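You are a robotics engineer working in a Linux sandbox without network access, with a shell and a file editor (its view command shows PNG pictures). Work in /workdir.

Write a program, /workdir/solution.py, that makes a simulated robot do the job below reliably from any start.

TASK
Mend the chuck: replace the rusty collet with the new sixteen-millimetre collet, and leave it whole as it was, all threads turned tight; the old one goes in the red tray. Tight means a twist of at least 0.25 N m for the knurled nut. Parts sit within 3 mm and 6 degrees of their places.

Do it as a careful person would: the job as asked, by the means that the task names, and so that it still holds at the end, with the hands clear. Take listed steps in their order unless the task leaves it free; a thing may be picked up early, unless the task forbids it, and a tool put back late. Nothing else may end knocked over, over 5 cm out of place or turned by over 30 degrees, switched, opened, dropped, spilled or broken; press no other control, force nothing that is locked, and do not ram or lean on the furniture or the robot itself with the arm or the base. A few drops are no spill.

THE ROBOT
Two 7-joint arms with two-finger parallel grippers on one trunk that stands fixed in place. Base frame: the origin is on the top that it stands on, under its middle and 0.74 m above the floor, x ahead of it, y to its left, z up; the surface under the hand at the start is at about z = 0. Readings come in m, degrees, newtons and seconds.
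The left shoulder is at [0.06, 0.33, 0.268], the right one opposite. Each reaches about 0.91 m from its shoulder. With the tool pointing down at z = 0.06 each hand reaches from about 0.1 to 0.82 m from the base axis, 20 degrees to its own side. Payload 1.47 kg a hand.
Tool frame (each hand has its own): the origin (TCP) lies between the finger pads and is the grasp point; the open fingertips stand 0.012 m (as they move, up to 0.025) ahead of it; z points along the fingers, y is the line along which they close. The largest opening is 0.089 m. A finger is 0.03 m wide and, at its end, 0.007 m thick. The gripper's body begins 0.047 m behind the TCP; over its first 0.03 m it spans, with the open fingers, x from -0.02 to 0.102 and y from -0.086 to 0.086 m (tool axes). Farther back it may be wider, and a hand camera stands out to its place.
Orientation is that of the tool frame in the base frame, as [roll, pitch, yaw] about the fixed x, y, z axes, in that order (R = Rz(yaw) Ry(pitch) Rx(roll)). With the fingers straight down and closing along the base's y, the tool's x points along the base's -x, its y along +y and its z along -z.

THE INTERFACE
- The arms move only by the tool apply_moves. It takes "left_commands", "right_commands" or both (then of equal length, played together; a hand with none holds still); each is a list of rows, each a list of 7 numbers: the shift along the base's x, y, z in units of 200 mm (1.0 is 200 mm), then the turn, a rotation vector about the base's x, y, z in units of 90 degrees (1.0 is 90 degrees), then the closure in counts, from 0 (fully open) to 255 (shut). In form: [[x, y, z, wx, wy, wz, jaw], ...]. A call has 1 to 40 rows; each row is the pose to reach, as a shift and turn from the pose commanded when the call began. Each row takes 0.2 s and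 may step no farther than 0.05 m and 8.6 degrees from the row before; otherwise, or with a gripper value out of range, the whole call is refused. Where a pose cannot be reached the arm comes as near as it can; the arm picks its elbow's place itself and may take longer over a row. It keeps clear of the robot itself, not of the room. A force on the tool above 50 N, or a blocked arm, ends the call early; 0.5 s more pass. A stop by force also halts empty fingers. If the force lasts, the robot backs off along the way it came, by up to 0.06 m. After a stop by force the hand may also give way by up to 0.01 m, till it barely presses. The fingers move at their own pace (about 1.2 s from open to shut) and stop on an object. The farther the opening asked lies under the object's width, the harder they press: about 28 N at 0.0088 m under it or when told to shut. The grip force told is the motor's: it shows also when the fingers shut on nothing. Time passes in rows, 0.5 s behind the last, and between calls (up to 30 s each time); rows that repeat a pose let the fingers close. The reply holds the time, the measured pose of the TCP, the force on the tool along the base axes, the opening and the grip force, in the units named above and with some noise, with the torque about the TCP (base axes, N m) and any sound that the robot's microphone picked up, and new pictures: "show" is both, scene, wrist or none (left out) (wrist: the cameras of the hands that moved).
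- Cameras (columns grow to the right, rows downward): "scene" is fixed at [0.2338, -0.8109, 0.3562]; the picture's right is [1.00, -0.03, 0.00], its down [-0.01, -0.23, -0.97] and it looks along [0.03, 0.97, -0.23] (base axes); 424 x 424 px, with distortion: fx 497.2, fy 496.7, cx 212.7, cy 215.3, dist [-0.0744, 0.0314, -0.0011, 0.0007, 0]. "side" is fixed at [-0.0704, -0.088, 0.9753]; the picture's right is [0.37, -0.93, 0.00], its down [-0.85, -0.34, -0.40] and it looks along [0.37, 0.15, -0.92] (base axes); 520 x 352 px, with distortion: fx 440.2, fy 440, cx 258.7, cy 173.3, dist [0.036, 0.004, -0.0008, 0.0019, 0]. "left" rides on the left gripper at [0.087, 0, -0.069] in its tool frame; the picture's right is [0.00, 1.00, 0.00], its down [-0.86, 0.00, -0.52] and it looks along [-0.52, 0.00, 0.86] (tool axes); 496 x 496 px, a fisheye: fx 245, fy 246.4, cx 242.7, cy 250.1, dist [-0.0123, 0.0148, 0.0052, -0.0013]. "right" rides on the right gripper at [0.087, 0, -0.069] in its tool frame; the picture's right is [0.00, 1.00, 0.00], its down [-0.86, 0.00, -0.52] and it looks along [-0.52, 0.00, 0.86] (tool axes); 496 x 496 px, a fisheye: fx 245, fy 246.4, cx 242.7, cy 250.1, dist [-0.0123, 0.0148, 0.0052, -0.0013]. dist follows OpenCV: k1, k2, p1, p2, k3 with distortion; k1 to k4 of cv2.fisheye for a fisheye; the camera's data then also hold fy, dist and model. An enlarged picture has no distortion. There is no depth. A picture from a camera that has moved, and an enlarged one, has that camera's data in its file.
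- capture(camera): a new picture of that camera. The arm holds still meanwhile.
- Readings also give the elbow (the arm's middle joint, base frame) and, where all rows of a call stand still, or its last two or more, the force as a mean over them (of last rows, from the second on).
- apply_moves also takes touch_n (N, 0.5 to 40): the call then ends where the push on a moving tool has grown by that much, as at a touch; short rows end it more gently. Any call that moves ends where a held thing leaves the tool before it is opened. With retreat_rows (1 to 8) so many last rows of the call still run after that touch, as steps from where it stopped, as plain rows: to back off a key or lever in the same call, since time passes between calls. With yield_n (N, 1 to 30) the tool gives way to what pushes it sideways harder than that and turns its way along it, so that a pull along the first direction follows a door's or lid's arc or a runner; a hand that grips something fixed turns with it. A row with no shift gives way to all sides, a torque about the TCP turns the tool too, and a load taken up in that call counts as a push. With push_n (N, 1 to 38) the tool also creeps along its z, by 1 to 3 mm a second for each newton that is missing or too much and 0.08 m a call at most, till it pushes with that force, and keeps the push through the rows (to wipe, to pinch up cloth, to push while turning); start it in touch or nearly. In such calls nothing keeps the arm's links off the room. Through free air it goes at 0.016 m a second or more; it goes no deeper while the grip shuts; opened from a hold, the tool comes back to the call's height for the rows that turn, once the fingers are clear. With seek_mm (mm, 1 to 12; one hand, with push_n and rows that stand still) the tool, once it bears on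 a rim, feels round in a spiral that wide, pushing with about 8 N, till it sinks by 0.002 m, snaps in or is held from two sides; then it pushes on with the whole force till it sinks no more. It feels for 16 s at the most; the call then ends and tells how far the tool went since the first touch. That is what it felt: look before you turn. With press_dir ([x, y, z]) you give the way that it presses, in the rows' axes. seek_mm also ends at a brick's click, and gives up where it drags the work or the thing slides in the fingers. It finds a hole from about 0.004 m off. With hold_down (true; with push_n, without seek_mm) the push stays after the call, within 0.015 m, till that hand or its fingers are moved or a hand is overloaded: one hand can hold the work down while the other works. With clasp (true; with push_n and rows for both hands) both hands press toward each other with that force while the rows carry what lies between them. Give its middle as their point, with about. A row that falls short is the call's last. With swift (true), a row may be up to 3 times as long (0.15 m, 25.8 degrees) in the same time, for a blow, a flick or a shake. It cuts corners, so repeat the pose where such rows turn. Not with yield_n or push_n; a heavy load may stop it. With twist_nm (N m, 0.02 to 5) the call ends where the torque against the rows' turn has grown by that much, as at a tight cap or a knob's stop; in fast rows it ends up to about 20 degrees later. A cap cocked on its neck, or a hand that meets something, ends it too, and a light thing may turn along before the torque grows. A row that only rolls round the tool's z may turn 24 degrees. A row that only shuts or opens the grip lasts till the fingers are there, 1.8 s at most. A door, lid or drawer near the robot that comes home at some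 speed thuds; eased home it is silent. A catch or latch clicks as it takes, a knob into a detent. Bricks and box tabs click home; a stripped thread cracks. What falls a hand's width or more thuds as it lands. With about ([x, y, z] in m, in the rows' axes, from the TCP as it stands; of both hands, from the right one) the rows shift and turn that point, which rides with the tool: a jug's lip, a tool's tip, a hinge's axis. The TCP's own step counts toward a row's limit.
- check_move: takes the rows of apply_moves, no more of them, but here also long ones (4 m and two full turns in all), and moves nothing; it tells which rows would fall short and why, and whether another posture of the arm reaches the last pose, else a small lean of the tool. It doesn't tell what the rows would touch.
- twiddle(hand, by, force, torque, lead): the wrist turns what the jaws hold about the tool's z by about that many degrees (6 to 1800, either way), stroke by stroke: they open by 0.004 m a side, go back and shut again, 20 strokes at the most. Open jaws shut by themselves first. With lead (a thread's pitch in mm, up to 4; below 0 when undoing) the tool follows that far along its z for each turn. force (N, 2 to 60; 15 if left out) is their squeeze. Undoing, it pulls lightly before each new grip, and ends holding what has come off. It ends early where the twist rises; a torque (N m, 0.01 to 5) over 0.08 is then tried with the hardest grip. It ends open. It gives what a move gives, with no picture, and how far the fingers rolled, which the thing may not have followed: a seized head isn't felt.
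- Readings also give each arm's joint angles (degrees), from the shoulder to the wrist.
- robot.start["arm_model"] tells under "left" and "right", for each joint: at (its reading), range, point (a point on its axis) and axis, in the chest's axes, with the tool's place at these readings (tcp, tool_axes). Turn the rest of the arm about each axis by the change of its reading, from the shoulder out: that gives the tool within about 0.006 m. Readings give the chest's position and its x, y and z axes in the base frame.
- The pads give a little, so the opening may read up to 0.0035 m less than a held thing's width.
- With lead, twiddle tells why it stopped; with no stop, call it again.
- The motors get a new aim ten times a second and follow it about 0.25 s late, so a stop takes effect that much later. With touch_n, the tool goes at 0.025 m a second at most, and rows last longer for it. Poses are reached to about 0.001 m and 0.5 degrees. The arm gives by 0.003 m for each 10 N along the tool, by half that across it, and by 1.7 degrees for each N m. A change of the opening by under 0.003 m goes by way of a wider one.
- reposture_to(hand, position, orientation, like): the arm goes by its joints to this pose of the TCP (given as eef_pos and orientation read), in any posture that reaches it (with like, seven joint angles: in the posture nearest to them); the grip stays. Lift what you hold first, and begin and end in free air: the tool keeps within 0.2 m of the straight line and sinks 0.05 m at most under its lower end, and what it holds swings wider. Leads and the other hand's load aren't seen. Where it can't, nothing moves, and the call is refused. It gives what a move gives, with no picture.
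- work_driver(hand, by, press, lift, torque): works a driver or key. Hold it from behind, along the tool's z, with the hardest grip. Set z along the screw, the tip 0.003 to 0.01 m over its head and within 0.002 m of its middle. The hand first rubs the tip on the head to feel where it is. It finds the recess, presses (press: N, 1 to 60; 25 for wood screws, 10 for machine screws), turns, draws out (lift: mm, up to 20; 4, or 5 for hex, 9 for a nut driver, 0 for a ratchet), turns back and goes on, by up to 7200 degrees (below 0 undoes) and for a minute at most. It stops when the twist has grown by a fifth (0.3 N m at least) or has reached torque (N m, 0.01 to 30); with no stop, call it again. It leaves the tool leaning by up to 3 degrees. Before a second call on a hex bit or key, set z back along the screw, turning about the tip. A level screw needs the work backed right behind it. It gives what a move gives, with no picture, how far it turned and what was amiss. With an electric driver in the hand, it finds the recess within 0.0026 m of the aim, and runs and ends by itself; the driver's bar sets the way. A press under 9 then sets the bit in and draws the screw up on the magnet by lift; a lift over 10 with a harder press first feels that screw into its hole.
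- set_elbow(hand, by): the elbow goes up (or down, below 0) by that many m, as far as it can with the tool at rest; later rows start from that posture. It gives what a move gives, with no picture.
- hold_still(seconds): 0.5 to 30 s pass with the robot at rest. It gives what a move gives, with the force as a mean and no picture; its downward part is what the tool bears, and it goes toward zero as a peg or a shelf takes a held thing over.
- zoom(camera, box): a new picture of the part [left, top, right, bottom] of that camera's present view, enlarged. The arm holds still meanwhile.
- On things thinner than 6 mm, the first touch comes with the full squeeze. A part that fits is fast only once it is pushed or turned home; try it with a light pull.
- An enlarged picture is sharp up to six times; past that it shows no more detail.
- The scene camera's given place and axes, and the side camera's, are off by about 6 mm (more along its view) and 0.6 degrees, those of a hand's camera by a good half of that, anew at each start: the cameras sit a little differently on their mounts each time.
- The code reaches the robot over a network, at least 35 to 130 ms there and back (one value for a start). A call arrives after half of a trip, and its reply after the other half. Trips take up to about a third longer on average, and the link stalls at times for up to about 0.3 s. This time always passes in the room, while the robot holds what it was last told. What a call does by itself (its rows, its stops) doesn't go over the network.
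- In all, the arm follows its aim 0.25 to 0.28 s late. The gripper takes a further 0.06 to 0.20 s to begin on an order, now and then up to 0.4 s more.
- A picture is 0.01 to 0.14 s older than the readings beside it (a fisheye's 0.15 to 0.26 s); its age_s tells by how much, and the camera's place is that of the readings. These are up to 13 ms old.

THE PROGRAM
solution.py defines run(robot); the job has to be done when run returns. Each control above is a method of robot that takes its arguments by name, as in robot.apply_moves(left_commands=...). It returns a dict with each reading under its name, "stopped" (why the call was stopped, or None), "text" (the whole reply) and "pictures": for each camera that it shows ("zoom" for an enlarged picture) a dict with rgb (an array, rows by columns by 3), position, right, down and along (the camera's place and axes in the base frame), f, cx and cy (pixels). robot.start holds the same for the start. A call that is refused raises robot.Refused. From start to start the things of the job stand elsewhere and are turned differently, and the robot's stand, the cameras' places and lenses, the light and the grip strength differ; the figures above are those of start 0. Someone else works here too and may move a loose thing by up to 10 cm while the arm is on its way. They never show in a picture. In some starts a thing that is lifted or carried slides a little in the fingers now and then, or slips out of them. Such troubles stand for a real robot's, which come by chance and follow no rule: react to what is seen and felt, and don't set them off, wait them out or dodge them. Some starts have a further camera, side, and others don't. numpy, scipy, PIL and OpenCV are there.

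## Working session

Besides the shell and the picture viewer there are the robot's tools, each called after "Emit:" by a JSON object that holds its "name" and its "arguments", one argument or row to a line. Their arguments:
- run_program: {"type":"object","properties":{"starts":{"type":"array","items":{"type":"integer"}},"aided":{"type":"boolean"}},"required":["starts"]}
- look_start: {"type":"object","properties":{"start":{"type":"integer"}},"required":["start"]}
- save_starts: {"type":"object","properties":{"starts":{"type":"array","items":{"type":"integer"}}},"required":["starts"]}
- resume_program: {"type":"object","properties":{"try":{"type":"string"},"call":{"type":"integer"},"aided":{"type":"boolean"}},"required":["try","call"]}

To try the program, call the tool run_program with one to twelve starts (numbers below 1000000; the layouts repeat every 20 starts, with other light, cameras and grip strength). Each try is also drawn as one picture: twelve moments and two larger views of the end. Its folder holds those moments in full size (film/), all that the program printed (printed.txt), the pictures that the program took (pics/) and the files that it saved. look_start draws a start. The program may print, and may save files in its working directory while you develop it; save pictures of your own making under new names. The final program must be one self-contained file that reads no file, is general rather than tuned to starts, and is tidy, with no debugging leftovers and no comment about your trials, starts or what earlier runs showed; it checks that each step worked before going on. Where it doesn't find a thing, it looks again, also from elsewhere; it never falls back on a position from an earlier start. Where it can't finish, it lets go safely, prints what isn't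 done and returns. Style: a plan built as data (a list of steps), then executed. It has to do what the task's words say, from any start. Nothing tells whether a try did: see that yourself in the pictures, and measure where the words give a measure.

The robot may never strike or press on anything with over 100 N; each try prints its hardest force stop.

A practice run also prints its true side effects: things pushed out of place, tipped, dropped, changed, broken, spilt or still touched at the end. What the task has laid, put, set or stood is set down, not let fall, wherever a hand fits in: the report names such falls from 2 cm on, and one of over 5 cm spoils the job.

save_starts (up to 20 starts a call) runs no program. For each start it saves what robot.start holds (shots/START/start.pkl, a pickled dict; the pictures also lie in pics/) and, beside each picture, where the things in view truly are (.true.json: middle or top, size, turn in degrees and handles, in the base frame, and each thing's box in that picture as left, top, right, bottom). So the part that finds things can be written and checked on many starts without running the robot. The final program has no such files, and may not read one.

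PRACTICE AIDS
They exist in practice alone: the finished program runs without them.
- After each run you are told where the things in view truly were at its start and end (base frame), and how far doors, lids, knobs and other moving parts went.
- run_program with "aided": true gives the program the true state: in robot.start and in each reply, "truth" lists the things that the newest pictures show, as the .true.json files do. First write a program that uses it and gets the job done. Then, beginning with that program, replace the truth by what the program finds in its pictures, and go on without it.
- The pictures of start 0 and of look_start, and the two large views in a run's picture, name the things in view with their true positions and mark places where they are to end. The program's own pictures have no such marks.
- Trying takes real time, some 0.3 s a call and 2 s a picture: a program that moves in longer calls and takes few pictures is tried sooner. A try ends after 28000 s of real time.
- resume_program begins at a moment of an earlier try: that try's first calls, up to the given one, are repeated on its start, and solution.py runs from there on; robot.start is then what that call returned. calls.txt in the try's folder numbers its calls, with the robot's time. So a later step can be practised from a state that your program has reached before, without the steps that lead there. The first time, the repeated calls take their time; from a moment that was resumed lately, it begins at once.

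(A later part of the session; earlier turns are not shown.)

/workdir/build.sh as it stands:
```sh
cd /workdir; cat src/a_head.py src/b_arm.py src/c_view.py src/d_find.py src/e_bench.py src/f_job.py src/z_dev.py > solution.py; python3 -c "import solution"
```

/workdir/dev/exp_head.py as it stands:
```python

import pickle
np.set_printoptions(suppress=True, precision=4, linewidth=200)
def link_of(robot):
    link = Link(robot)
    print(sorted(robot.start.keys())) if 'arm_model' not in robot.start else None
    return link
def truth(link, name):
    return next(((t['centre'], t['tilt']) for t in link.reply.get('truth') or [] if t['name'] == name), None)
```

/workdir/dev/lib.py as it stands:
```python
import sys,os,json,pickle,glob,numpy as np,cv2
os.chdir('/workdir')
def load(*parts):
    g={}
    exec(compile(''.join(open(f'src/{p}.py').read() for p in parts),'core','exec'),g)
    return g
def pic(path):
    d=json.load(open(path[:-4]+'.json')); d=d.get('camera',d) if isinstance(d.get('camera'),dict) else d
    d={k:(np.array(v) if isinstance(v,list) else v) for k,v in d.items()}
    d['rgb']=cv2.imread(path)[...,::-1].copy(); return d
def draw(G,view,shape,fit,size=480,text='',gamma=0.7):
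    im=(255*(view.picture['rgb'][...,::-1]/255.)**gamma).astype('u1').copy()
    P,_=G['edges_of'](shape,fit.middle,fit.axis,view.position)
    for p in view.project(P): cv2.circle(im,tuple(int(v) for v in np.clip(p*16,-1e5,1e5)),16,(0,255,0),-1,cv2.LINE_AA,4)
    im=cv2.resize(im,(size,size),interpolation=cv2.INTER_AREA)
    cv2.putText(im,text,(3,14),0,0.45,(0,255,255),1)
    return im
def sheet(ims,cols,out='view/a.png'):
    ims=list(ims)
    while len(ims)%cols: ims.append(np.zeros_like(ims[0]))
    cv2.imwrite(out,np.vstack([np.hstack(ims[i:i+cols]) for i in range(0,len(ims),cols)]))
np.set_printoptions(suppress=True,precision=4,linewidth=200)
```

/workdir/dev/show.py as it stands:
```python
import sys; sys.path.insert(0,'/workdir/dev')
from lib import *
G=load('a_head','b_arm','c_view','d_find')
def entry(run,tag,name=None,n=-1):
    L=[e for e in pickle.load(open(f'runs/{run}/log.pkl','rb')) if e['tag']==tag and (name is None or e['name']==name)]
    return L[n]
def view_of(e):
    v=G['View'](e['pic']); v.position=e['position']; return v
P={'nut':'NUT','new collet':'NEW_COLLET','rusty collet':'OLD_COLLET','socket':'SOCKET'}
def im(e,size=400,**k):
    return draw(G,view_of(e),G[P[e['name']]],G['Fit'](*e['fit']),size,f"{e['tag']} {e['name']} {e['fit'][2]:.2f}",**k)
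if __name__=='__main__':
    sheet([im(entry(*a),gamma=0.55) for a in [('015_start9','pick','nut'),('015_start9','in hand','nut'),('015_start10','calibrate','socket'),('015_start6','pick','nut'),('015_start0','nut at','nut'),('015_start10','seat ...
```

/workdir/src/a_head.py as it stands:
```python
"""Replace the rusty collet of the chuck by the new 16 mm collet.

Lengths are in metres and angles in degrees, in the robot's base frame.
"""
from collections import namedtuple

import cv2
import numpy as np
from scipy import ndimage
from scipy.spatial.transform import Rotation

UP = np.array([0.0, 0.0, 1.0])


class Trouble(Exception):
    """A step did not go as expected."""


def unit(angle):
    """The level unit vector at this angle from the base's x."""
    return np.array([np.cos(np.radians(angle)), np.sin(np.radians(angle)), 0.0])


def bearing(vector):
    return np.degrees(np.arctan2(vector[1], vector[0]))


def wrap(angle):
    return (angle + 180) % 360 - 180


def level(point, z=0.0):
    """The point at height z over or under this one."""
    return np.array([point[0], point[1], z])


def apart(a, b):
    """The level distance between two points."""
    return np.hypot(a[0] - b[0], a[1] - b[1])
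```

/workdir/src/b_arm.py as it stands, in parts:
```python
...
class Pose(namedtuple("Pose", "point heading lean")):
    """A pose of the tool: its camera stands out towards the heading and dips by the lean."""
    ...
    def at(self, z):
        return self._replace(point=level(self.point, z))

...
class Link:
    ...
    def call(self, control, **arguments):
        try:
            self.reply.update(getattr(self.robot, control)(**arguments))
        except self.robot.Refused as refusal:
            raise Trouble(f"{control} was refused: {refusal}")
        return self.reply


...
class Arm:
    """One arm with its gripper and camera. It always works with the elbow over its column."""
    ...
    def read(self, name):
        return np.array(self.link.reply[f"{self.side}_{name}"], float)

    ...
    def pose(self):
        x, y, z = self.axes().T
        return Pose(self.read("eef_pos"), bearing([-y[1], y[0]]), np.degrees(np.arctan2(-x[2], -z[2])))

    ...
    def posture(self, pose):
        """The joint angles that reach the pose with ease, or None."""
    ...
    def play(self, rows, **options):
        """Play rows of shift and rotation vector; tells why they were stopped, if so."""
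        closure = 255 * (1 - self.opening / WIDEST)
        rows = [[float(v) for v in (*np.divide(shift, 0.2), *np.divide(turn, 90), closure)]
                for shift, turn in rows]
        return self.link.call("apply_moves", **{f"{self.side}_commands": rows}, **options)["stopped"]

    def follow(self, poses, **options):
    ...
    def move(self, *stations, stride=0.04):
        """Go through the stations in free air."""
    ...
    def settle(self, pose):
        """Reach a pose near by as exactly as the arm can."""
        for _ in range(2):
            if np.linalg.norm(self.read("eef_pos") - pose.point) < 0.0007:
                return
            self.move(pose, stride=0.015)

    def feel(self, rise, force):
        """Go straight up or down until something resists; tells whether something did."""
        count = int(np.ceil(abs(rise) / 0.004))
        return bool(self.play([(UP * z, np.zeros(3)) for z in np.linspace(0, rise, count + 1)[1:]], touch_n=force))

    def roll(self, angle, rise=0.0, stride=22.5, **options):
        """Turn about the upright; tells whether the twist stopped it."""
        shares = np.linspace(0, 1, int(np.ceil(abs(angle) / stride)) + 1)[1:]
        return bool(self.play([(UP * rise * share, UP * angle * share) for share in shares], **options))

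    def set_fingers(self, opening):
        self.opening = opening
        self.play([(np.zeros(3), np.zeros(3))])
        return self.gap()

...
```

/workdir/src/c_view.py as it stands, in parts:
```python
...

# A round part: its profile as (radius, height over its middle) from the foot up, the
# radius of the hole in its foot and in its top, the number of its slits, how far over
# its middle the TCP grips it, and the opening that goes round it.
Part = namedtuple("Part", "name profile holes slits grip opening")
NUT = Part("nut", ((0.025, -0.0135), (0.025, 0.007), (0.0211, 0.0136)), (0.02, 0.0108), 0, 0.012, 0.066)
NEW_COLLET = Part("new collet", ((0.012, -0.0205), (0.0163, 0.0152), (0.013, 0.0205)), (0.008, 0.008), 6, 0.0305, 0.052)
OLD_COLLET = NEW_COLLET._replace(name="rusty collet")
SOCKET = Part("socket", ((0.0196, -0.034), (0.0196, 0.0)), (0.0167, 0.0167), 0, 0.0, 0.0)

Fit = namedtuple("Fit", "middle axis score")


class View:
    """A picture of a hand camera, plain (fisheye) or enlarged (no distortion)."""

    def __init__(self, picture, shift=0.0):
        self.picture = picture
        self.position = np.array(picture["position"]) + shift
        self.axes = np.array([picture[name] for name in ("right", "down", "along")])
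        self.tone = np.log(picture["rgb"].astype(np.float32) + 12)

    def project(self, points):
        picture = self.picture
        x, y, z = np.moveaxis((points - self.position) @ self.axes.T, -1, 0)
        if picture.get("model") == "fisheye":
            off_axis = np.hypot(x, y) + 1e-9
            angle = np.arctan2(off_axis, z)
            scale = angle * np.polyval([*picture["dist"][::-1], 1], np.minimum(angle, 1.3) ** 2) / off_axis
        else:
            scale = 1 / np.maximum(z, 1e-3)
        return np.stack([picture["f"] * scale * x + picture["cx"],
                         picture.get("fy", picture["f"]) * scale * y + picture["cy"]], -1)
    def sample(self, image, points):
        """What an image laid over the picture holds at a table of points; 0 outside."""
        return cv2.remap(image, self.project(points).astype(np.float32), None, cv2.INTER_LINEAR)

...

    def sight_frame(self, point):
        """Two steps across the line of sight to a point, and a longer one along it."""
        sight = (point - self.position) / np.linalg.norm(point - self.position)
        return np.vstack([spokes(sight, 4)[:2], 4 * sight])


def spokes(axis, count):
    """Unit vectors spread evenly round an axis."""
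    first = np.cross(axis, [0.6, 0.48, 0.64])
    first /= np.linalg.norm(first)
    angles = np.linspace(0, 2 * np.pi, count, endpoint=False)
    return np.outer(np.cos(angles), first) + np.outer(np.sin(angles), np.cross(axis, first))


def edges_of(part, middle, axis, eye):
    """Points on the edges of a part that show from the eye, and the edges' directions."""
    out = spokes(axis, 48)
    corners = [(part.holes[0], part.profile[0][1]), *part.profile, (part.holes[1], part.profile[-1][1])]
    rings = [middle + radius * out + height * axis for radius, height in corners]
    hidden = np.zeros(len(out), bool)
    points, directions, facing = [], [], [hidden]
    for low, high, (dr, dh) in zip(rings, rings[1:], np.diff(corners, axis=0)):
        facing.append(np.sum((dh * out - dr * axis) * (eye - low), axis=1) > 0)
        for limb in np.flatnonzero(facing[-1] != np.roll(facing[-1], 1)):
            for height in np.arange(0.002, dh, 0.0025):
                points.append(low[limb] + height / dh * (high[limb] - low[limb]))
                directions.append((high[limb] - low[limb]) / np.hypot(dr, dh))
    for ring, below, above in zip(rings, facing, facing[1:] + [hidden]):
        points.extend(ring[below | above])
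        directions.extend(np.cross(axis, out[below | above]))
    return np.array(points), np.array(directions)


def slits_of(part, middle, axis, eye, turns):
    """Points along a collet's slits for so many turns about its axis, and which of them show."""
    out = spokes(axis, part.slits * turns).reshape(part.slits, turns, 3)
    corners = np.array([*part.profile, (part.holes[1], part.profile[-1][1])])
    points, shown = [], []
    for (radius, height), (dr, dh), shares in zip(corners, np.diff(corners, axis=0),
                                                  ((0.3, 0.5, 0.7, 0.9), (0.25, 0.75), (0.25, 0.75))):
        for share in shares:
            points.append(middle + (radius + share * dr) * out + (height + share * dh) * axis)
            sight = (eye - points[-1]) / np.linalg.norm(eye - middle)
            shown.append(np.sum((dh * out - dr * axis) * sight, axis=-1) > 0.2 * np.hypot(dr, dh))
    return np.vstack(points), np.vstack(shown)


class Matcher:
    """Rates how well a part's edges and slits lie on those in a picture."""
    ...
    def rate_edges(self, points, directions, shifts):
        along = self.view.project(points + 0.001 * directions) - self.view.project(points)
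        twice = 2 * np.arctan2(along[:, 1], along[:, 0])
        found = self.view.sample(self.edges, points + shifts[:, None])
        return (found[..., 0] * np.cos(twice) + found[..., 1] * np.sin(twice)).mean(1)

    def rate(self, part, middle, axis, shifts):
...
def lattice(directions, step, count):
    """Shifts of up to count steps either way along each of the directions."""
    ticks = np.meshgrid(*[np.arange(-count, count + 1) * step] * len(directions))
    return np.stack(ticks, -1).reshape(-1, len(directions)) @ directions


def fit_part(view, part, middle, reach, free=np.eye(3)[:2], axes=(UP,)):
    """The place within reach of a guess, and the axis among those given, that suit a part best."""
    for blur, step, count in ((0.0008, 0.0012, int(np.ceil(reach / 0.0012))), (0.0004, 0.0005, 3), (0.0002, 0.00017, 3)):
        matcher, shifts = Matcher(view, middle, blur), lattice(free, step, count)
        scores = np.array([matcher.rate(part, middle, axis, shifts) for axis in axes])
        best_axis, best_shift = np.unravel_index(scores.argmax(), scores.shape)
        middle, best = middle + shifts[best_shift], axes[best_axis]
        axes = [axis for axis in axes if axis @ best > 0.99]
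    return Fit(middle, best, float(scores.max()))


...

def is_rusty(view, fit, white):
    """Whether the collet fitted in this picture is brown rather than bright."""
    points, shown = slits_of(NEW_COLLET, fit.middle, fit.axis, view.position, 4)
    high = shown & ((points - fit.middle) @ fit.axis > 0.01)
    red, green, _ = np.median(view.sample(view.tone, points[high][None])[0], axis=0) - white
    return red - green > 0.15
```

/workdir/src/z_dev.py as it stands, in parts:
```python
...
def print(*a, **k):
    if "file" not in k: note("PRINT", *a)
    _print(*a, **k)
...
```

Emit:
{"name": "resume_program", "arguments": {
  "try": "runs/015_start0",
  "call": 104,
  "aided": true
}}

```text
start 0: the program ran to its end; ended at 273 s after 104 calls; force stops 0; side effects: ch nut is still touched; picture: runs/019_start0/film.png
truly, at the start (base frame, m): sixteen-millimetre collet middle [0.418, -0.244, 0.021], turned -34.0 degrees; knurled nut middle [0.305, -0.11, 0.083], turned -90.0 degrees; rusty collet middle [0.305, -0.11, 0.072], turned -90.0 degrees; red tray top [0.184, 0.197, 0.004], turned -114.0 degrees; collet leaflet middle [0.536, 0.068, 0.133], turned -106.0 degrees; four-millimetre collet middle [0.29, -0.263, 0.029], turned -115.0 degrees; ten-millimetre collet middle [0.267, -0.312, 0.029], turned -98.0 degrees; collet block middle [0.263, -0.31, 0.01], turned -115.0 degrees; scrap tray middle [0.184, 0.197, 0.016], turned -114.0 degrees
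truly, at the end (base frame, m): sixteen-millimetre collet middle [0.305, -0.11, 0.072], turned -3.0 degrees; knurled nut middle [0.306, -0.109, 0.106], turned -163.0 degrees; rusty collet middle [0.188, 0.202, 0.025], turned -57.0 degrees; red tray top [0.184, 0.197, 0.004], turned -114.0 degrees; four-millimetre collet middle [0.29, -0.263, 0.029], turned -115.0 degrees; ten-millimetre collet middle [0.267, -0.312, 0.029], turned -98.0 degrees; collet block middle [0.263, -0.31, 0.01], turned -115.0 degrees; collet leaflet middle [0.536, 0.068, 0.133], turned -106.0 degrees; scrap tray middle [0.184, 0.197, 0.016], turned -114.0 degrees
(0, 0) [0.1 0.2 0. ] f[-1.   0.3 -2.1] n[0. 0. 0.]0 held True [0.  0.2 0.7] f[-0.2  0.6 -1.6] 1
(0.001, 0) [-0.2 -0.3  0.4] f[ 0.7  0.3 -3. ] n[0. 0. 0.]0 held True [ 0.3 -0.2  1. ] f[ 0.6  0.  -1.9] 1
(-0.001, 0) [-0.1  0.1  0.5] f[-0.5  1.  -2.1] n[0. 0. 0.]0 held True [-0.3  0.2  0.7] f[ 0.4 -0.2 -2.2] 1
(0, 0.001) [0.2 0.4 0.7] f[ 2.4  1.4 -5.1] n[0. 0. 0.]0 held True [0.2 0.4 0.7] f[ 1.8  0.8 -5.2] 3
(0, -0.001) [ 0.6 -1.8  5.3] f[-0.1  0.4 -1.1] n[ 1. -2.  4.]3 held False [ 0.3 -1.6  9.1] f[-0.6  0.1 -1.5] 0
(0.002, 0) [2.  0.2 6.7] f[ 0.4  0.  -1.6] n[2. 1. 6.]0 held False [ 1.9  0.1 10.4] f[-0.2  1.1 -2.1] 0
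(0, -0.002) [ 0.3 -1.1  4.7] f[ 0.4  0.  -3. ] n[ 0. -1.  4.]0 held False [ 0.9 -1.   8.6] f[-0.2 -1.3 -0.9] 0
(-0.002, 0) [-0.2 -0.3  4.4] f[ 4.6  0.7 -4.8] n[0. 0. 0.]0 held True [-0.4 -0.3  4.7] f[ 0.1  0.6 -1.6] 1
(0, 0.002) [-0.5  1.6  6.8] f[ 0.8 -0.4 -2.2] n[-1.  3.  3.]8 held False [ 0.   1.8 11.1] f[-0.3  1.  -2.5] 0
(0.002, 0.002) [1.2 2.7 7.2] f[-1.8  0.2 -0.1] n[1. 4. 4.]7 held False [ 1.4  1.1 11.1] f[-0.4  0.2 -2.4] 0
(-0.003, 0.002) [-1.4  1.3  7. ] f[ 2.7  0.  -1. ] n[-1.  2.  4.]7 held False [-2.4  0.4 10.2] f[ 0.2 -0.3 -2.1] 0
(0, 0) [-0.3 -0.1  5.1] f[-0.3  0.1 -1.2] n[0. 0. 2.]3 held False [-0.6 -0.6 10.3] f[ 0.3  0.1 -1.4] 0
```

```bash
cd /workdir; cat > dev/e1.py <<'E'
def run(robot):
    link = link_of(robot)
    arm = Arm(link, "right"); arm.opening = 0.0
    arm.play([(UP * 0.03, np.zeros(3))] * 2)
    c = arm.read("eef_pos").copy()
    def go(shift, n=1, hold=0, **k):
        nonlocal c
        shift = np.array(shift) / 1e3; c = c + shift
        arm.play([(shift * s, np.zeros(3)) for s in list(np.linspace(0, 1, n + 1)[1:]) + [1] * hold], **k)
        return " ".join(f"{v:.1f}" for v in (arm.read("eef_pos") - c) * 1e3)
    print("still", [go((0,0,0)) for _ in range(5)])
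    print("x+.5", [go((.5,0,0)) for _ in range(6)])
    print("x-.5", [go((-.5,0,0)) for _ in range(6)])
    print("z-2", [go((0,0,-2)) for _ in range(6)])
    print("z+2", [go((0,0,2)) for _ in range(6)])
    print("z-4 hold", [go((0,0,-4), 1, 3) for _ in range(4)])
    print("z+4 hold", [go((0,0,4), 1, 3) for _ in range(4)])
    print("z-+12 touch", [go((0,0,12 * s), 3, touch_n=4) for s in (-1, 1) * 4])
    print("z-+12", [go((0,0,12 * s), 3) for s in (-1, 1) * 4])
    print("wait", [" ".join(f"{v:.1f}" for v in (np.array(link.call("hold_still", seconds=1)["right_eef_pos"]) - c) * 1e3) for _ in range(4)])
E
cat src/a_head.py src/b_arm.py dev/exp_head.py dev/e1.py > solution.py
```

```text
(no output)
```

Emit:
{"name": "resume_program", "arguments": {
  "try": "runs/015_start0",
  "call": 104
}}

```text
start 0: the program ran to its end; ended at 236 s after 58 calls; force stops 0; side effects: ch nut is still touched; picture: runs/020_start0/film.png
truly, at the start (base frame, m): sixteen-millimetre collet middle [0.418, -0.244, 0.021], turned -34.0 degrees; knurled nut middle [0.305, -0.11, 0.083], turned -90.0 degrees; rusty collet middle [0.305, -0.11, 0.072], turned -90.0 degrees; red tray top [0.184, 0.197, 0.004], turned -114.0 degrees; collet leaflet middle [0.536, 0.068, 0.133], turned -106.0 degrees; four-millimetre collet middle [0.29, -0.263, 0.029], turned -115.0 degrees; ten-millimetre collet middle [0.267, -0.312, 0.029], turned -98.0 degrees; collet block middle [0.263, -0.31, 0.01], turned -115.0 degrees; scrap tray middle [0.184, 0.197, 0.016], turned -114.0 degrees
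truly, at the end (base frame, m): sixteen-millimetre collet middle [0.305, -0.11, 0.072], turned -3.0 degrees; knurled nut middle [0.306, -0.109, 0.143], turned 47.0 degrees; rusty collet middle [0.188, 0.202, 0.025], turned -57.0 degrees; red tray top [0.184, 0.197, 0.004], turned -114.0 degrees; four-millimetre collet middle [0.29, -0.263, 0.029], turned -115.0 degrees; ten-millimetre collet middle [0.267, -0.312, 0.029], turned -98.0 degrees; collet block middle [0.263, -0.31, 0.01], turned -115.0 degrees; collet leaflet middle [0.536, 0.068, 0.133], turned -106.0 degrees; scrap tray middle [0.184, 0.197, 0.016], turned -114.0 degrees
still ['0.1 0.0 0.5', '0.0 -0.1 0.4', '0.1 0.0 0.4', '0.1 0.0 0.4', '0.0 0.0 0.4']
x+.5 ['-0.3 0.8 -0.2', '0.5 0.6 0.2', '-0.1 0.8 0.4', '0.4 0.6 -0.3', '-0.2 0.7 -0.2', '0.3 0.7 0.3']
x-.5 ['0.6 0.7 -0.2', '0.0 0.6 0.4', '0.6 0.6 0.4', '0.0 0.7 0.5', '0.5 0.5 0.2', '-0.3 0.0 0.0']
z-2 ['-0.2 0.4 0.2', '-0.2 0.4 -0.4', '1.0 0.3 0.1', '-0.4 0.2 0.2', '-0.2 0.3 0.1', '-0.4 0.1 -0.2']
z+2 ['-0.2 0.3 -0.2', '0.7 0.3 0.2', '0.0 0.1 -0.4', '-0.2 0.0 0.1', '0.9 0.0 0.5', '0.9 0.0 -0.3']
z-4 hold ['0.1 0.2 0.2', '-0.2 0.1 0.2', '0.2 0.3 0.5', '-0.6 0.8 0.7']
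z+4 hold ['0.3 0.0 0.7', '0.0 0.1 0.2', '-0.1 -0.2 -0.3', '-0.2 -0.1 0.3']
z-+12 touch ['0.2 -0.1 0.4', '0.4 0.5 0.6', '0.1 -0.5 -0.4', '-0.1 0.9 0.8', '-0.8 0.1 1.2', '-0.2 -0.9 0.3', '-0.2 0.1 0.3', '0.7 -0.2 0.2']
z-+12 ['0.2 -0.4 -0.8', '0.2 0.0 0.0', '-0.5 0.1 0.4', '0.0 -0.2 0.1', '-1.2 -0.3 -0.6', '-0.3 -0.6 -0.5', '-1.0 0.3 -0.4', '-0.4 0.3 -0.1']
wait ['-0.5 0.3 -0.2', '-0.5 0.3 -0.2', '-0.5 0.3 -0.2', '-0.5 0.3 -0.2']
```

```bash
cd /workdir; cat > dev/e1.py <<'E'
def run(robot):
    link = link_of(robot)
    arm = Arm(link, "right"); arm.opening = 0.0
    arm.roll(-130)
    p0 = arm.pose()._replace(lean=0.0)
    home = np.array([0.305, -0.1098, 0.099])
    def st(): return f"{((arm.pose().point - home) * 1e3).round(1)} f{arm.read('ft_force')}"
    def tr():
        link.call("zoom", camera="right", box=[200,200,290,290]); c, t = truth(link, "knurled nut"); return f" n{((np.array(c) - [0.305,-0.11,0.087]) * 1e3).round()}{t}"
    for off in ((0,0),(0.002,0),(0,-0.002),(-0.002,0),(0,0.002),(0.0015,0.0015),(-0.0015,0.0015),(-0.0015,-0.0015),(0.0015,-0.0015),(0,0.003),(0.003,0),(0,0)):
        p = p0._replace(point=home + [*off, 0])
        for z in (0.114, 0.110, 0.107): arm.follow([p.at(z)])
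        t0 = link.reply["time"]
        radii = np.r_[np.linspace(0, 0.002, 18), [0.002] * 6, 0, 0, 0]
        why = arm.play([(r * unit(45 * i), np.zeros(3)) for i, r in enumerate(radii)], push_n=2.5, press_dir=[0, 0, -1])
        line = f"{off} " + st() + tr() + f" {link.reply['time'] - t0:.1f}s {why}"
        held = arm.feel(0.004, 6); line += f" held {held}"
        n = 0
        while held and n < 6:
            arm.roll(45); n += 1
            held = arm.feel(0.004, 6)
        print(line, n)
        if held: return
        arm.feel(0.012, 8)
        if n: arm.roll(-45 * n)
E
cat src/a_head.py src/b_arm.py dev/exp_head.py dev/e1.py > solution.py
```

```text
(no output)
```

Emit:
{"name": "resume_program", "arguments": {
  "try": "runs/015_start0",
  "call": 104,
  "aided": true
}}

```text
start 0: the program ran to its end; ended at 334 s after 105 calls; force stops 0; side effects: ch nut is still touched; picture: runs/021_start0/film.png
truly, at the start (base frame, m): sixteen-millimetre collet middle [0.418, -0.244, 0.021], turned -34.0 degrees; knurled nut middle [0.305, -0.11, 0.083], turned -90.0 degrees; rusty collet middle [0.305, -0.11, 0.072], turned -90.0 degrees; red tray top [0.184, 0.197, 0.004], turned -114.0 degrees; collet leaflet middle [0.536, 0.068, 0.133], turned -106.0 degrees; four-millimetre collet middle [0.29, -0.263, 0.029], turned -115.0 degrees; ten-millimetre collet middle [0.267, -0.312, 0.029], turned -98.0 degrees; collet block middle [0.263, -0.31, 0.01], turned -115.0 degrees; scrap tray middle [0.184, 0.197, 0.016], turned -114.0 degrees
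truly, at the end (base frame, m): sixteen-millimetre collet middle [0.305, -0.109, 0.072], turned -16.0 degrees; knurled nut middle [0.305, -0.107, 0.103], turned 107.0 degrees; rusty collet middle [0.188, 0.202, 0.025], turned -57.0 degrees; red tray top [0.184, 0.197, 0.004], turned -114.0 degrees; four-millimetre collet middle [0.29, -0.263, 0.029], turned -115.0 degrees; ten-millimetre collet middle [0.267, -0.312, 0.029], turned -98.0 degrees; collet block middle [0.263, -0.31, 0.01], turned -115.0 degrees; collet leaflet middle [0.536, 0.068, 0.133], turned -106.0 degrees; scrap tray middle [0.184, 0.197, 0.016], turned -114.0 degrees
(0, 0) [0.1 0.5 0.3] f[-0.6 -3.1  1.7] n[0. 0. 0.]0 6.0s None held True 1
(0.002, 0) [1.  0.1 4. ] f[-2.8 -2.2  0.4] n[ 1. -1.  4.]2 6.0s None held False 0
(0, -0.002) [ 0.4 -1.5  2.1] f[-0.8  0.1  0.7] n[ 0. -2.  2.]6 6.0s None held False 0
(-0.002, 0) [-0.7 -0.9  3.1] f[ 4.5 -0.5  1.4] n[-1. -2.  3.]6 6.0s None held False 0
(0, 0.002) [0.  0.6 0.4] f[ 2.3 -2.  -0.8] n[0. 0. 0.]0 6.0s None held True 5
(0.0015, 0.0015) [0.5 0.8 6.2] f[-2.  -1.3 -0.6] n[0. 4. 4.]3 6.0s None held False 0
(-0.0015, 0.0015) [-1.7  1.3  5.5] f[ 0.9 -0.4 -0.2] n[-2.  5.  3.]7 6.0s None held False 0
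(-0.0015, -0.0015) [-0.2 -2.4  3. ] f[ 3.  -2.2  0.2] n[0. 1. 1.]3 6.0s None held True 1
(0.0015, -0.0015) [ 0.3 -2.7  2.4] f[-3.8 -4.8  2.5] n[0. 0. 0.]0 6.0s None held True 1
(0, 0.003) [0.2 2.5 7.3] f[ 0.  -6.1  1.9] n[0. 5. 5.]0 6.0s None held False 0
(0.003, 0) [3.8 0.2 7.4] f[-0.2 -0.2  0.3] n[4. 3. 5.]0 6.0s None held False 0
(0, 0) [ 0.2 -2.1  3.5] f[ 0.7 -6.6  3.4] n[0. 1. 1.]3 6.0s None held False 0
```

```bash
cd /workdir; cat > dev/e1.py <<'E'
def run(robot):
    link = link_of(robot)
    arm = Arm(link, "right"); arm.opening = 0.0
    arm.roll(-130)
    p0 = arm.pose()._replace(lean=0.0)
    home = np.array([0.305, -0.1098, 0.099])
    def tr():
        link.call("zoom", camera="right", box=[200,200,290,290]); c, t = truth(link, "knurled nut"); return f" {((np.array(c) - [0.305,-0.11,0.087]) * 1e3).round().astype(int)}{t}"
    for off in ((0.002,0),(0,-0.002),(-0.002,0),(0,0.002),(0.002,0.002),(-0.002,0.002),(-0.002,-0.002),(0.002,-0.002),(0,0.004),(0.004,0)):
        p = p0._replace(point=home + [*off, 0])
        for z in (0.114, 0.110): arm.follow([p.at(z)])
        arm.feel(-0.014, 3)
        line = f"{off} " + tr()
        arm.set_fingers(0.066); line += " open" + tr()
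        for turn in (90, 0, 90, 0):
            arm.move(p0._replace(point=home + 0.001 * UP, heading=p0.heading + turn)); arm.settle(p0._replace(point=home + 0.001 * UP, heading=p0.heading + turn))
            arm.set_fingers(0.0); f = np.linalg.norm(arm.read("ft_force")); arm.set_fingers(0.066); line += f" |{f:.0f}N" + tr()
        arm.move(p0._replace(point=home)); arm.set_fingers(0.0)
        held = arm.feel(0.004, 6); line += f" held {held}"
        n = 0
        while held and n < 6:
            arm.roll(45); n += 1
            held = arm.feel(0.004, 6)
        print(line, n)
        if held: return
        arm.feel(0.012, 8)
        if n: arm.roll(-45 * n)
E
cat src/a_head.py src/b_arm.py dev/exp_head.py dev/e1.py > solution.py
```

```text
(no output)
```

Emit:
{"name": "resume_program", "arguments": {
  "try": "runs/015_start0",
  "call": 104,
  "aided": true
}}

```text
start 0: the program ran to its end; ended at 602 s after 328 calls; force stops 0; side effects: ch nut is still touched; picture: runs/022_start0/film.png
truly, at the start (base frame, m): sixteen-millimetre collet middle [0.418, -0.244, 0.021], turned -34.0 degrees; knurled nut middle [0.305, -0.11, 0.083], turned -90.0 degrees; rusty collet middle [0.305, -0.11, 0.072], turned -90.0 degrees; red tray top [0.184, 0.197, 0.004], turned -114.0 degrees; collet leaflet middle [0.536, 0.068, 0.133], turned -106.0 degrees; four-millimetre collet middle [0.29, -0.263, 0.029], turned -115.0 degrees; ten-millimetre collet middle [0.267, -0.312, 0.029], turned -98.0 degrees; collet block middle [0.263, -0.31, 0.01], turned -115.0 degrees; scrap tray middle [0.184, 0.197, 0.016], turned -114.0 degrees
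truly, at the end (base frame, m): sixteen-millimetre collet middle [0.305, -0.109, 0.072], turned -2.0 degrees; knurled nut middle [0.305, -0.11, 0.087], turned 164.0 degrees; rusty collet middle [0.188, 0.202, 0.025], turned -57.0 degrees; red tray top [0.184, 0.197, 0.004], turned -114.0 degrees; four-millimetre collet middle [0.29, -0.263, 0.029], turned -115.0 degrees; ten-millimetre collet middle [0.267, -0.312, 0.029], turned -98.0 degrees; collet block middle [0.263, -0.31, 0.01], turned -115.0 degrees; collet leaflet middle [0.536, 0.068, 0.133], turned -106.0 degrees; scrap tray middle [0.184, 0.197, 0.016], turned -114.0 degrees
(0.002, 0)  [1 1 5]0 open [0 0 0]0 |1N [0 0 0]0 |1N [0 0 0]0 |3N [0 0 0]0 |1N [0 0 0]0 held True 3
(0, -0.002)  [ 0 -2  4]3 open [0 0 0]0 |1N [0 0 0]0 |1N [0 0 0]0 |1N [0 0 0]0 |1N [0 0 0]0 held True 2
(-0.002, 0)  [-2  0  5]0 open [0 0 0]0 |4N [0 0 0]0 |1N [0 0 0]0 |1N [0 0 0]0 |1N [0 0 0]0 held True 3
(0, 0.002)  [0 0 0]0 open [0 0 0]0 |0N [0 0 0]0 |1N [0 0 0]0 |4N [0 0 0]0 |0N [0 0 0]0 held True 2
(0.002, 0.002)  [2 3 5]6 open [0 0 0]0 |3N [0 0 0]0 |1N [0 0 0]0 |2N [0 0 0]0 |1N [0 0 0]0 held True 2
(-0.002, 0.002)  [-2  4  5]3 open [-2  5  2]10 |1N [0 0 0]0 |1N [0 0 0]0 |1N [0 0 0]0 |1N [0 0 0]0 held True 1
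(-0.002, -0.002)  [0 0 0]0 open [0 0 0]0 |3N [0 0 0]0 |2N [0 0 0]0 |1N [0 0 0]0 |1N [0 0 0]0 held True 3
(0.002, -0.002)  [ 2 -1  5]1 open [0 0 0]0 |1N [0 0 0]0 |1N [0 0 0]0 |1N [0 0 0]0 |1N [0 0 0]0 held True 3
(0, 0.004)  [-1  5  7]0 open [-1  5  2]9 |2N [0 0 0]0 |1N [0 0 0]0 |1N [0 0 0]0 |0N [0 0 0]0 held True 6
```

```bash
cd /workdir; ls runs/015_start8/pics | head -8; cat > dev/plate.py <<'E'
import sys; sys.path.insert(0,'/workdir/dev')
from lib import *
G=load('a_head','b_arm','c_view','d_find')
ims=[]
for run,c in (('015_start10',(0.305,-0.01)),('015_start8',(0.209,0.06))):
    fs=sorted(f for f in glob.glob(f'runs/{run}/pics/*.png') if 'zoom' not in f and ('left' in f or 'right' in f))
    fs=[f for f in fs if not os.path.basename(f).startswith('000')][:2]
    for f in fs:
        v=G['View'](pic(f))
        for z in (0.012,):
            t=np.linspace(-0.1,0.1,400); P=np.stack(np.meshgrid(c[0]+t,c[1]+t,[z],indexing='ij'),-1)[:,:,0]
            im=v.sample(v.picture['rgb'][...,::-1].copy(),P)
            for k in range(0,400,20): im[k,::4]=im[::4,k]=(0,255,255) if k==200 else (0,160,0)
            ims.append(im)
sheet(ims,4)
E
python3 dev/plate.py
```

```text
000_left.json
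000_left.png
000_right.json
000_right.png
000_scene.json
000_scene.png
000_side.json
000_side.png
```

View /workdir/view/a.png

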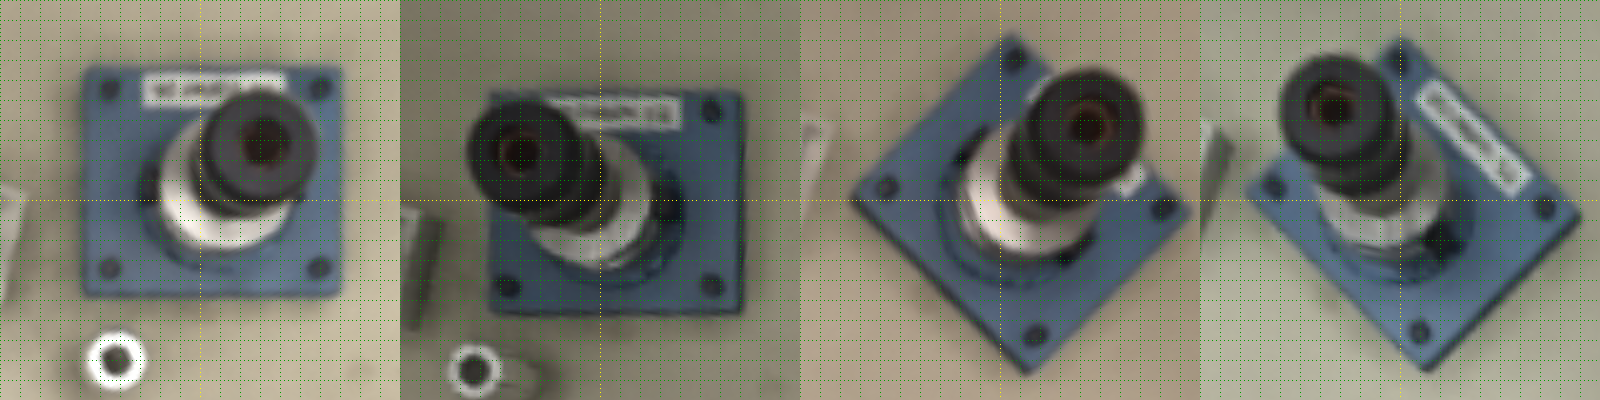

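```bash
cd /workdir; cat > dev/plate.py <<'E'
from show import *
ims=[]
for e in (entry('015_start10','seated'),entry('015_start10','calibrate','socket',0),entry('015_start10','chuck')):
    v=view_of(e); c=np.array([0.3055,-0.0095,0]); 
    if e['tag']=='seated': v.position=v.position+[0,0,0.0035]
    if e['tag']=='calibrate': v.position=v.position+e['axes']@[0.0009,-0.0012,-0.0035]
    if e['tag']=='chuck': v.position=v.position+c-[*e['fit'][0][:2],0]
    im=(255*(v.picture['rgb'][...,::-1]/255.)**0.7).astype('u1').copy()
    def dots(P,col):
        for p in v.project(P): cv2.circle(im,tuple(int(x) for x in np.clip(p,-1e4,1e4)),1,col,-1)
    K=G['box_corners'](G['Placed'](c,90),(0.063,0.055),[0.010])[[0,1,3,2,0]]
    for a,b in zip(K,K[1:]): dots(np.linspace(a,b,30),(0,255,0))
    for r,z,col in ((0.04,0.01,(0,255,255)),(0.04,0.02,(0,0,255)),(0.0315,0.042,(255,0,255)),(0.0196,0.042,(255,255,0))):
        dots(c+z*G['UP']+r*G['spokes'](G['UP'],60),col)
    ims.append(im)
sheet(ims,3)
E
cd dev && python3 plate.py
```

```text
(no output)
```

View /workdir/view/a.png

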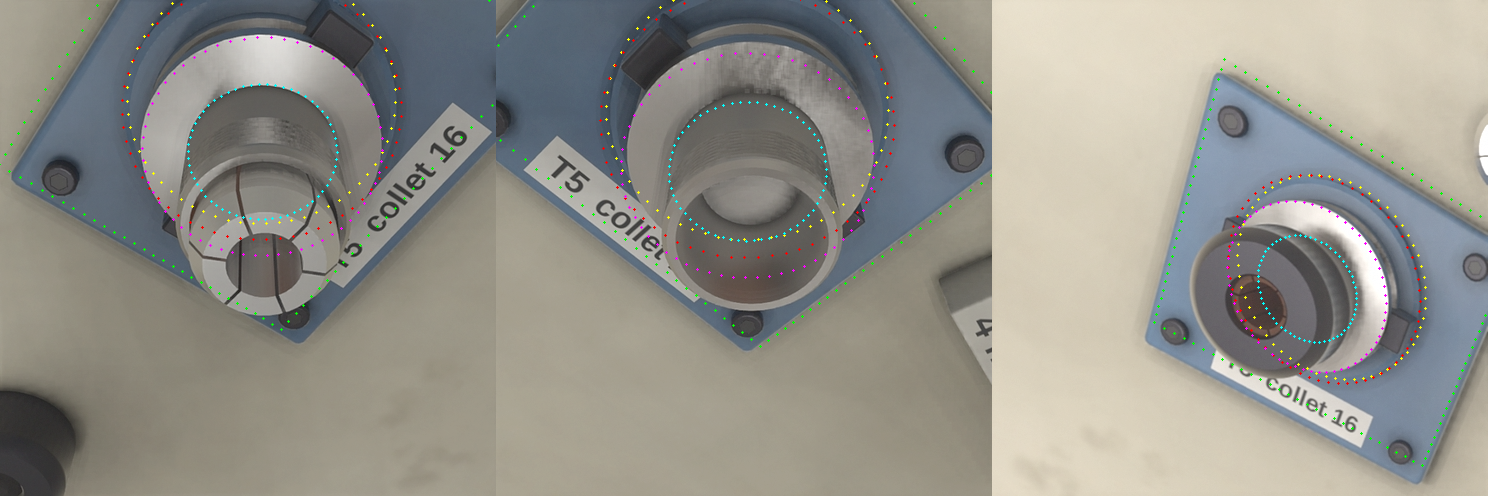

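```bash
cd /workdir; mkdir -p old && cp -r src old/src_v1 && python3 - <<'E'
import re
p='src/a_head.py'; s=open(p).read()
s=s.replace('''def wrap(angle):''','''def tilted(tilt, heading):
    """The upright unit vector after it is tipped by the tilt towards the heading."""
    return np.sin(np.radians(tilt)) * unit(heading) + np.cos(np.radians(tilt)) * UP


def angle_between(a, b):
    return np.degrees(np.arccos(np.clip(a @ b, -1, 1)))


def wrap(angle):''')
open(p,'w').write(s)

p='src/c_view.py'; s=open(p).read()
a=s.index('# A round part'); b=s.index('class View:')
s=s[:a]+'''# A round part: its profile as (radius, height over its middle) from the foot up, the
# radius of the hole in its foot and in its top, the number of its slits, the height
# over its middle where it is gripped, and the tilt of its axis when it lies on its side.
Part = namedtuple("Part", "name profile holes slits waist lying")
NUT = Part("nut", ((0.025, -0.0135), (0.025, 0.007), (0.0211, 0.0136)), (0.02, 0.0108), 0, -0.003, 90)
NEW_COLLET = Part("new collet", ((0.012, -0.0205), (0.0163, 0.0152), (0.013, 0.0205)), (0.008, 0.008), 6, 0.0152, 83)
OLD_COLLET = NEW_COLLET._replace(name="rusty collet")

# Where a part is: its middle, its axis from foot to top, and how well a picture bears that out.
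Place = namedtuple("Place", "middle axis score", defaults=(UP, 1.0))


def extent(part, cosine):
    """How far a part reaches from its middle in a direction that has this cosine with its axis."""
    return max(radius * np.sqrt(max(1 - cosine ** 2, 0)) + height * cosine for radius, height in part.profile)


def span(part, cosine=0.0):
    return extent(part, cosine) + extent(part, -cosine)


def resting(part, point, axis=UP):
    """The place of a part that rests on a level surface at this point."""
    return Place(point + extent(part, -axis[2]) * UP, axis)


def resting_axes(part):
    return [UP, -UP] + [tilted(part.lying, heading) for heading in range(0, 360, 10)]


'''+s[b:]
s=s.replace('''    def sight_frame(self, point):''','''    def in_line(self, point, z):
        """The point at height z on the line of sight through another."""
        return self.position + (point - self.position) * (z - self.position[2]) / (point[2] - self.position[2])

    def sight_frame(self, point):''')
a=s.index('def edges_of'); b=s.index('def slits_of')
s=s[:a]+'''def edges_of(part, middle, axis, eye):
    """Points on a part's outline and sharp edges as seen from the eye, and the edges' directions."""
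    out = spokes(axis, 48)
    corners = [(part.holes[0], part.profile[0][1]), *part.profile, (part.holes[1], part.profile[-1][1])]
    rings = [middle + radius * out + height * axis for radius, height in corners]
    hidden = np.zeros(len(out), bool)
    points, directions, facing = [], [], [hidden]
    for low, high, (dr, dh) in zip(rings, rings[1:], np.diff(corners, axis=0)):
        facing.append(np.sum((dh * out - dr * axis) * (eye - low), axis=1) > 0)
        for limb in np.flatnonzero(facing[-1] != np.roll(facing[-1], 1)):
            for height in np.arange(0.002, dh, 0.0025):
                points.append(low[limb] + height / dh * (high[limb] - low[limb]))
                directions.append((high[limb] - low[limb]) / np.hypot(dr, dh))
    for number, (ring, below, above) in enumerate(zip(rings, facing, facing[1:] + [hidden])):
        shown = below | above if number in SHARP_RINGS else below ^ above
        points.extend(ring[shown])
        directions.extend(np.cross(axis, out[shown]))
    return np.array(points), np.array(directions)


'''+s[b:]
s=s.replace('''def extent(part''','''SHARP_RINGS = (0, 1, 4)


def extent(part''',1)
a=s.index('def fit_part'); b=s.index('def is_rusty')
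s=s[:a]+'''def best_places(matcher, part, guesses, shifts):
    """Each guess moved by the shift that suits it best; the best of them first."""
    places = []
    for middle, axis, _ in guesses:
        scores = matcher.rate(part, middle, axis, shifts)
        places.append(Place(middle + shifts[scores.argmax()], axis, float(scores.max())))
    return sorted(places, key=lambda place: -place.score)


def fit_part(view, part, guesses, reach, free=LEVEL, pivots=NO_TURN):
    """The place that suits a part best, moving the guesses along the free directions and about the pivots."""
    rough, fine, finest = (Matcher(view, guesses[0].middle, blur) for blur in (0.0008, 0.0004, 0.0002))
    fits = []
    for fit in best_places(rough, part, guesses, lattice(free, 0.0012, int(np.ceil(reach / 0.0012))))[:3]:
        for matcher, step, turn in ((rough, 0.0008, 6), (rough, 0.0005, 4), (fine, 0.0004, 2), (finest, 0.00017, 1)):
            axes = Rotation.from_rotvec(lattice(pivots, turn, 1), degrees=True).apply(fit.axis)
            fit = best_places(matcher, part, [fit._replace(axis=axis) for axis in axes], lattice(free, step, 2))[0]
        fits.append(fit)
    return max(fits, key=lambda fit: fit.score)


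def fit_freely(view, part, guess, tilt=True):
    """A fit near a guess whose distance from the camera, and if asked its tilt, are measured too."""
    pivots = spokes(guess.axis, 4)[:2] if tilt else NO_TURN
    return fit_part(view, part, [guess], 0.002, view.sight_frame(guess.middle), pivots)


def fit_resting(view, part, point, floors, reach):
    """The fit of a part that shows near a point and rests, one way or another, on one of these levels."""
    guesses = [Place(view.in_line(point, floor + extent(part, -axis[2])), axis)
               for floor in floors for axis in resting_axes(part)]
    return fit_part(view, part, guesses, reach, LEVEL, UP[None])


def bore_of(view, fit):
    """The bore, in millimetres, in the upper end of a collet that stands."""
    matcher, out = Matcher(view, fit.middle, 0.0003), spokes(fit.axis, 48)
    top = fit.middle + extent(NEW_COLLET, 1) * fit.axis * np.sign(fit.axis[2])
    shifts = lattice(spokes(fit.axis, 4)[:2], 0.0003, 1)
    return max(range(4, 21, 2), key=lambda bore: matcher.rate_edges(
        top + bore / 2000 * out, np.cross(fit.axis, out), shifts).max())


'''+s[b:]
s=s.replace('''    ticks = np.meshgrid(*[np.arange(-count, count + 1) * step] * len(directions))
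    return np.stack(ticks, -1).reshape(-1, len(directions)) @ directions
''','''    return step * np.array(list(product(range(-count, count + 1), repeat=len(directions)))) @ directions
''')
s=s.replace('SHARP_RINGS = (0, 1, 4)\n','SHARP_RINGS = (0, 1, 4)\nLEVEL, NO_TURN = np.eye(3)[:2], np.zeros((0, 3))\n')
open(p,'w').write(s)
p='src/a_head.py'; s=open(p).read()
s=s.replace('from collections import namedtuple\n','from collections import namedtuple\nfrom itertools import product\n')
open(p,'w').write(s)
E
cat > dev/t5.py <<'E'
from show import *
import time
from multiprocessing import Pool
NAMES={"nut": "knurled nut", "new collet": "sixteen-millimetre collet", "rusty collet": "rusty collet"}
Place=G['Place']
def job(a):
    run,e=a
    if e['name'] not in NAMES: return
    t=e['truth'].get(NAMES[e['name']]); v=view_of(e); part=G[P[e['name']]]
    if not t or np.linalg.norm(e['fit'][0]-t['centre'])>0.012 or t['tilt']>2: return
    c=np.array(t['centre']); c[2]={0.021:0.0205,0.014:0.0135,0.072:0.0715,0.025:0.0245}.get(c[2],c[2])
    out=[]
    for S in ((0,1,2,3,4),(0,1,4),(0,4)):
        G['SHARP_RINGS']=S
        f=G['fit_part'](v,part,[Place(c)],0.008); g=G['fit_freely'](v,part,f,False)
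        out.append([f.score,g.score,*((g.middle-c)*1e3)])
    return (e['tag'],e['name']),out
if __name__=='__main__':
    J=[(r,e) for r in sorted(glob.glob('runs/01[45]_*')) for e in pickle.load(open(r+'/log.pkl','rb'))]
    t=time.time(); R=[r for r in Pool(os.cpu_count()).map(job,J) if r]; print(len(R),time.time()-t,os.cpu_count())
    for k in sorted({r[0] for r in R}):
        A=np.array([r[1] for r in R if r[0]==k])
        print(k,len(A),' | '.join(f"s {A[:,i,0].min():.2f} {A[:,i,0].mean():.2f} fs {A[:,i,1].min():.2f} dz {A[:,i,4].mean():.1f}±{A[:,i,4].std():.1f}" for i in range(3)))
E
cd dev && OMP_NUM_THREADS=1 python3 t5.py
```

```text
164 115.99454998970032 2
('calibrate', 'new collet') 3 s 0.71 0.74 fs 0.83 dz -3.3±0.4 | s 0.80 0.83 fs 0.88 dz -3.3±0.5 | s 0.80 0.83 fs 0.88 dz -3.3±0.5
('calibrate', 'nut') 33 s 0.23 0.46 fs 0.59 dz -1.3±3.4 | s 0.26 0.49 fs 0.57 dz -1.3±3.4 | s 0.26 0.49 fs 0.57 dz -1.3±3.4
('chuck', 'nut') 11 s 0.61 0.72 fs 0.72 dz -3.5±3.6 | s 0.61 0.75 fs 0.72 dz -4.2±3.5 | s 0.61 0.75 fs 0.72 dz -4.2±3.5
('in hand', 'new collet') 9 s 0.75 0.83 fs 0.80 dz -0.6±0.6 | s 0.78 0.88 fs 0.84 dz -0.5±0.7 | s 0.78 0.88 fs 0.84 dz -0.5±0.7
('in hand', 'nut') 7 s 0.32 0.52 fs 0.55 dz 0.7±0.7 | s 0.35 0.57 fs 0.59 dz 0.7±0.7 | s 0.35 0.57 fs 0.59 dz 0.7±0.7
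('in hand', 'rusty collet') 10 s 0.18 0.72 fs 0.78 dz -1.9±3.0 | s 0.23 0.81 fs 0.90 dz -1.7±3.0 | s 0.23 0.81 fs 0.90 dz -1.7±3.0
('in tray', 'rusty collet') 10 s 0.34 0.78 fs 0.84 dz -2.4±3.1 | s 0.40 0.87 fs 0.94 dz -2.0±3.1 | s 0.40 0.87 fs 0.94 dz -2.0±3.1
('nut at', 'nut') 10 s 0.62 0.65 fs 0.63 dz 0.6±0.2 | s 0.64 0.68 fs 0.65 dz 0.7±0.3 | s 0.64 0.68 fs 0.65 dz 0.7±0.3
('open', 'rusty collet') 10 s 0.75 0.78 fs 0.76 dz -1.4±0.4 | s 0.84 0.88 fs 0.87 dz -2.4±0.7 | s 0.84 0.88 fs 0.87 dz -2.4±0.7
('pick', 'new collet') 11 s 0.66 0.82 fs 0.69 dz -1.1±0.7 | s 0.72 0.88 fs 0.75 dz -1.0±0.7 | s 0.72 0.88 fs 0.75 dz -1.0±0.7
('pick', 'nut') 9 s 0.42 0.53 fs 0.56 dz 1.4±0.7 | s 0.48 0.56 fs 0.58 dz 1.5±0.8 | s 0.48 0.56 fs 0.58 dz 1.5±0.8
('seated', 'new collet') 9 s 0.68 0.76 fs 0.69 dz -1.3±0.8 | s 0.74 0.83 fs 0.73 dz -1.0±0.7 | s 0.74 0.83 fs 0.73 dz -1.0±0.7
('spot', 'new collet') 23 s 0.56 0.84 fs 0.56 dz -6.5±4.5 | s 0.60 0.84 fs 0.60 dz -9.2±4.4 | s 0.60 0.84 fs 0.60 dz -9.2±4.4
('spot', 'nut') 9 s 0.65 0.74 fs 0.65 dz -0.1±1.6 | s 0.63 0.74 fs 0.64 dz 1.5±2.2 | s 0.63 0.74 fs 0.64 dz 1.5±2.2
```

```bash
cd /workdir; cat > dev/t6.py <<'E'
from lib import *
G=load('a_head','b_arm')
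st=pickle.load(open('shots/0/start.pkl','rb'))
class R: start=st
link=G['Link'](R); arm=G['Arm'](link,'right'); Pose=G['Pose']; unit=G['unit']; UP=G['UP']
print(st['arm_model']['right']['range'])
for r in (0.25,0.3,0.35,0.4,0.45,0.5,0.55):
    line=f"r {r:.2f} "
    for turn in (0,30,60,90,105,120,135,180):
        A=[arm.posture(Pose(arm.base+r*unit(30)+0.03*UP,30+turn,L)) for L in (35,28,14,0,-21,-42,-56,-63)]
        line+=f" {turn}:"+''.join('.' if a is None else 'o' for a in A)
        A=np.array([a for a in A if a is not None])
        line+=f"({np.abs(A[:,4]).max():3.0f},{np.abs(A[:,5]).min():2.0f},{np.abs(A[:,6]).max():3.0f})" if len(A) else ' '*12
    print(line)
E
cd dev && python3 t6.py
```

```text
[[-175.0, 175.0], [-116.0, 118.0], [-175.0, 175.0], [-3.0, 181.0], [-175.0, 175.0], [-95.0, 178.0], [-175.0, 175.0]]
r 0.25  0:oooo....(  0,22,  0) 30:oooo....( 13,22, 30) 60:oooo....( 29,22, 60) 90:ooooo...( 47,22,136) 105:oooo....( 59,22,105) 120:oo.o....( 74,22,120) 135:...o....(  0,22,135) 180:........            
r 0.30  0:oooo....(  0,22,  0) 30:ooooo...( 88, 8,109) 60:ooooo...( 59,22,119) 90:ooooo...( 48,22,134) 105:oooo....( 61,22,105) 120:oooo....( 76,18,120) 135:oooo....( 95,13,135) 180:........            
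r 0.35  0:ooooo...(  0,12,  0) 30:ooooo...( 81, 8,103) 60:ooooo...( 57,22,117) 90:ooooo...( 48,24,132) 105:ooooo...( 61,24,140) 120:oooo....( 76,20,120) 135:oooo....( 95,14,135) 180:........            
r 0.40  0:oooooo..(  0, 9,  0) 30:ooooo...( 72, 9, 96) 60:ooooo...( 53,24,112) 90:ooooo...( 47,27,129) 105:ooooo...( 59,27,137) 120:oooo....( 74,22,120) 135:oooo....( 92,16,135) 180:........            
r 0.45  0:ooooooo.(  0, 5,  0) 30:ooooo...( 61,11, 86) 60:oooooo..( 78,26,141) 90:ooooo...( 46,30,125) 105:ooooo...( 57,30,134) 120:oooo....( 71,24,120) 135:oooo....( 88,19,135) 180:........            
r 0.50  0:oooooooo(  0, 0,  0) 30:ooooo...( 51,13, 77) 60:oooooo..( 75,28,136) 90:oooooo..( 48,34,139) 105:ooooo...( 55,33,131) 120:ooooo...( 67,28,140) 135:oooo....( 82,22,135) 180:........            
r 0.55  0:oooooooo(  0, 4,  0) 30:oooooo..(109,15,135) 60:oooooo..( 71,31,130) 90:ooooooo.( 54,39,141) 105:oooooooo( 52,37,142) 120:ooooo..o( 63,32,141) 135:oooo....( 76,23,135) 180:........            
```

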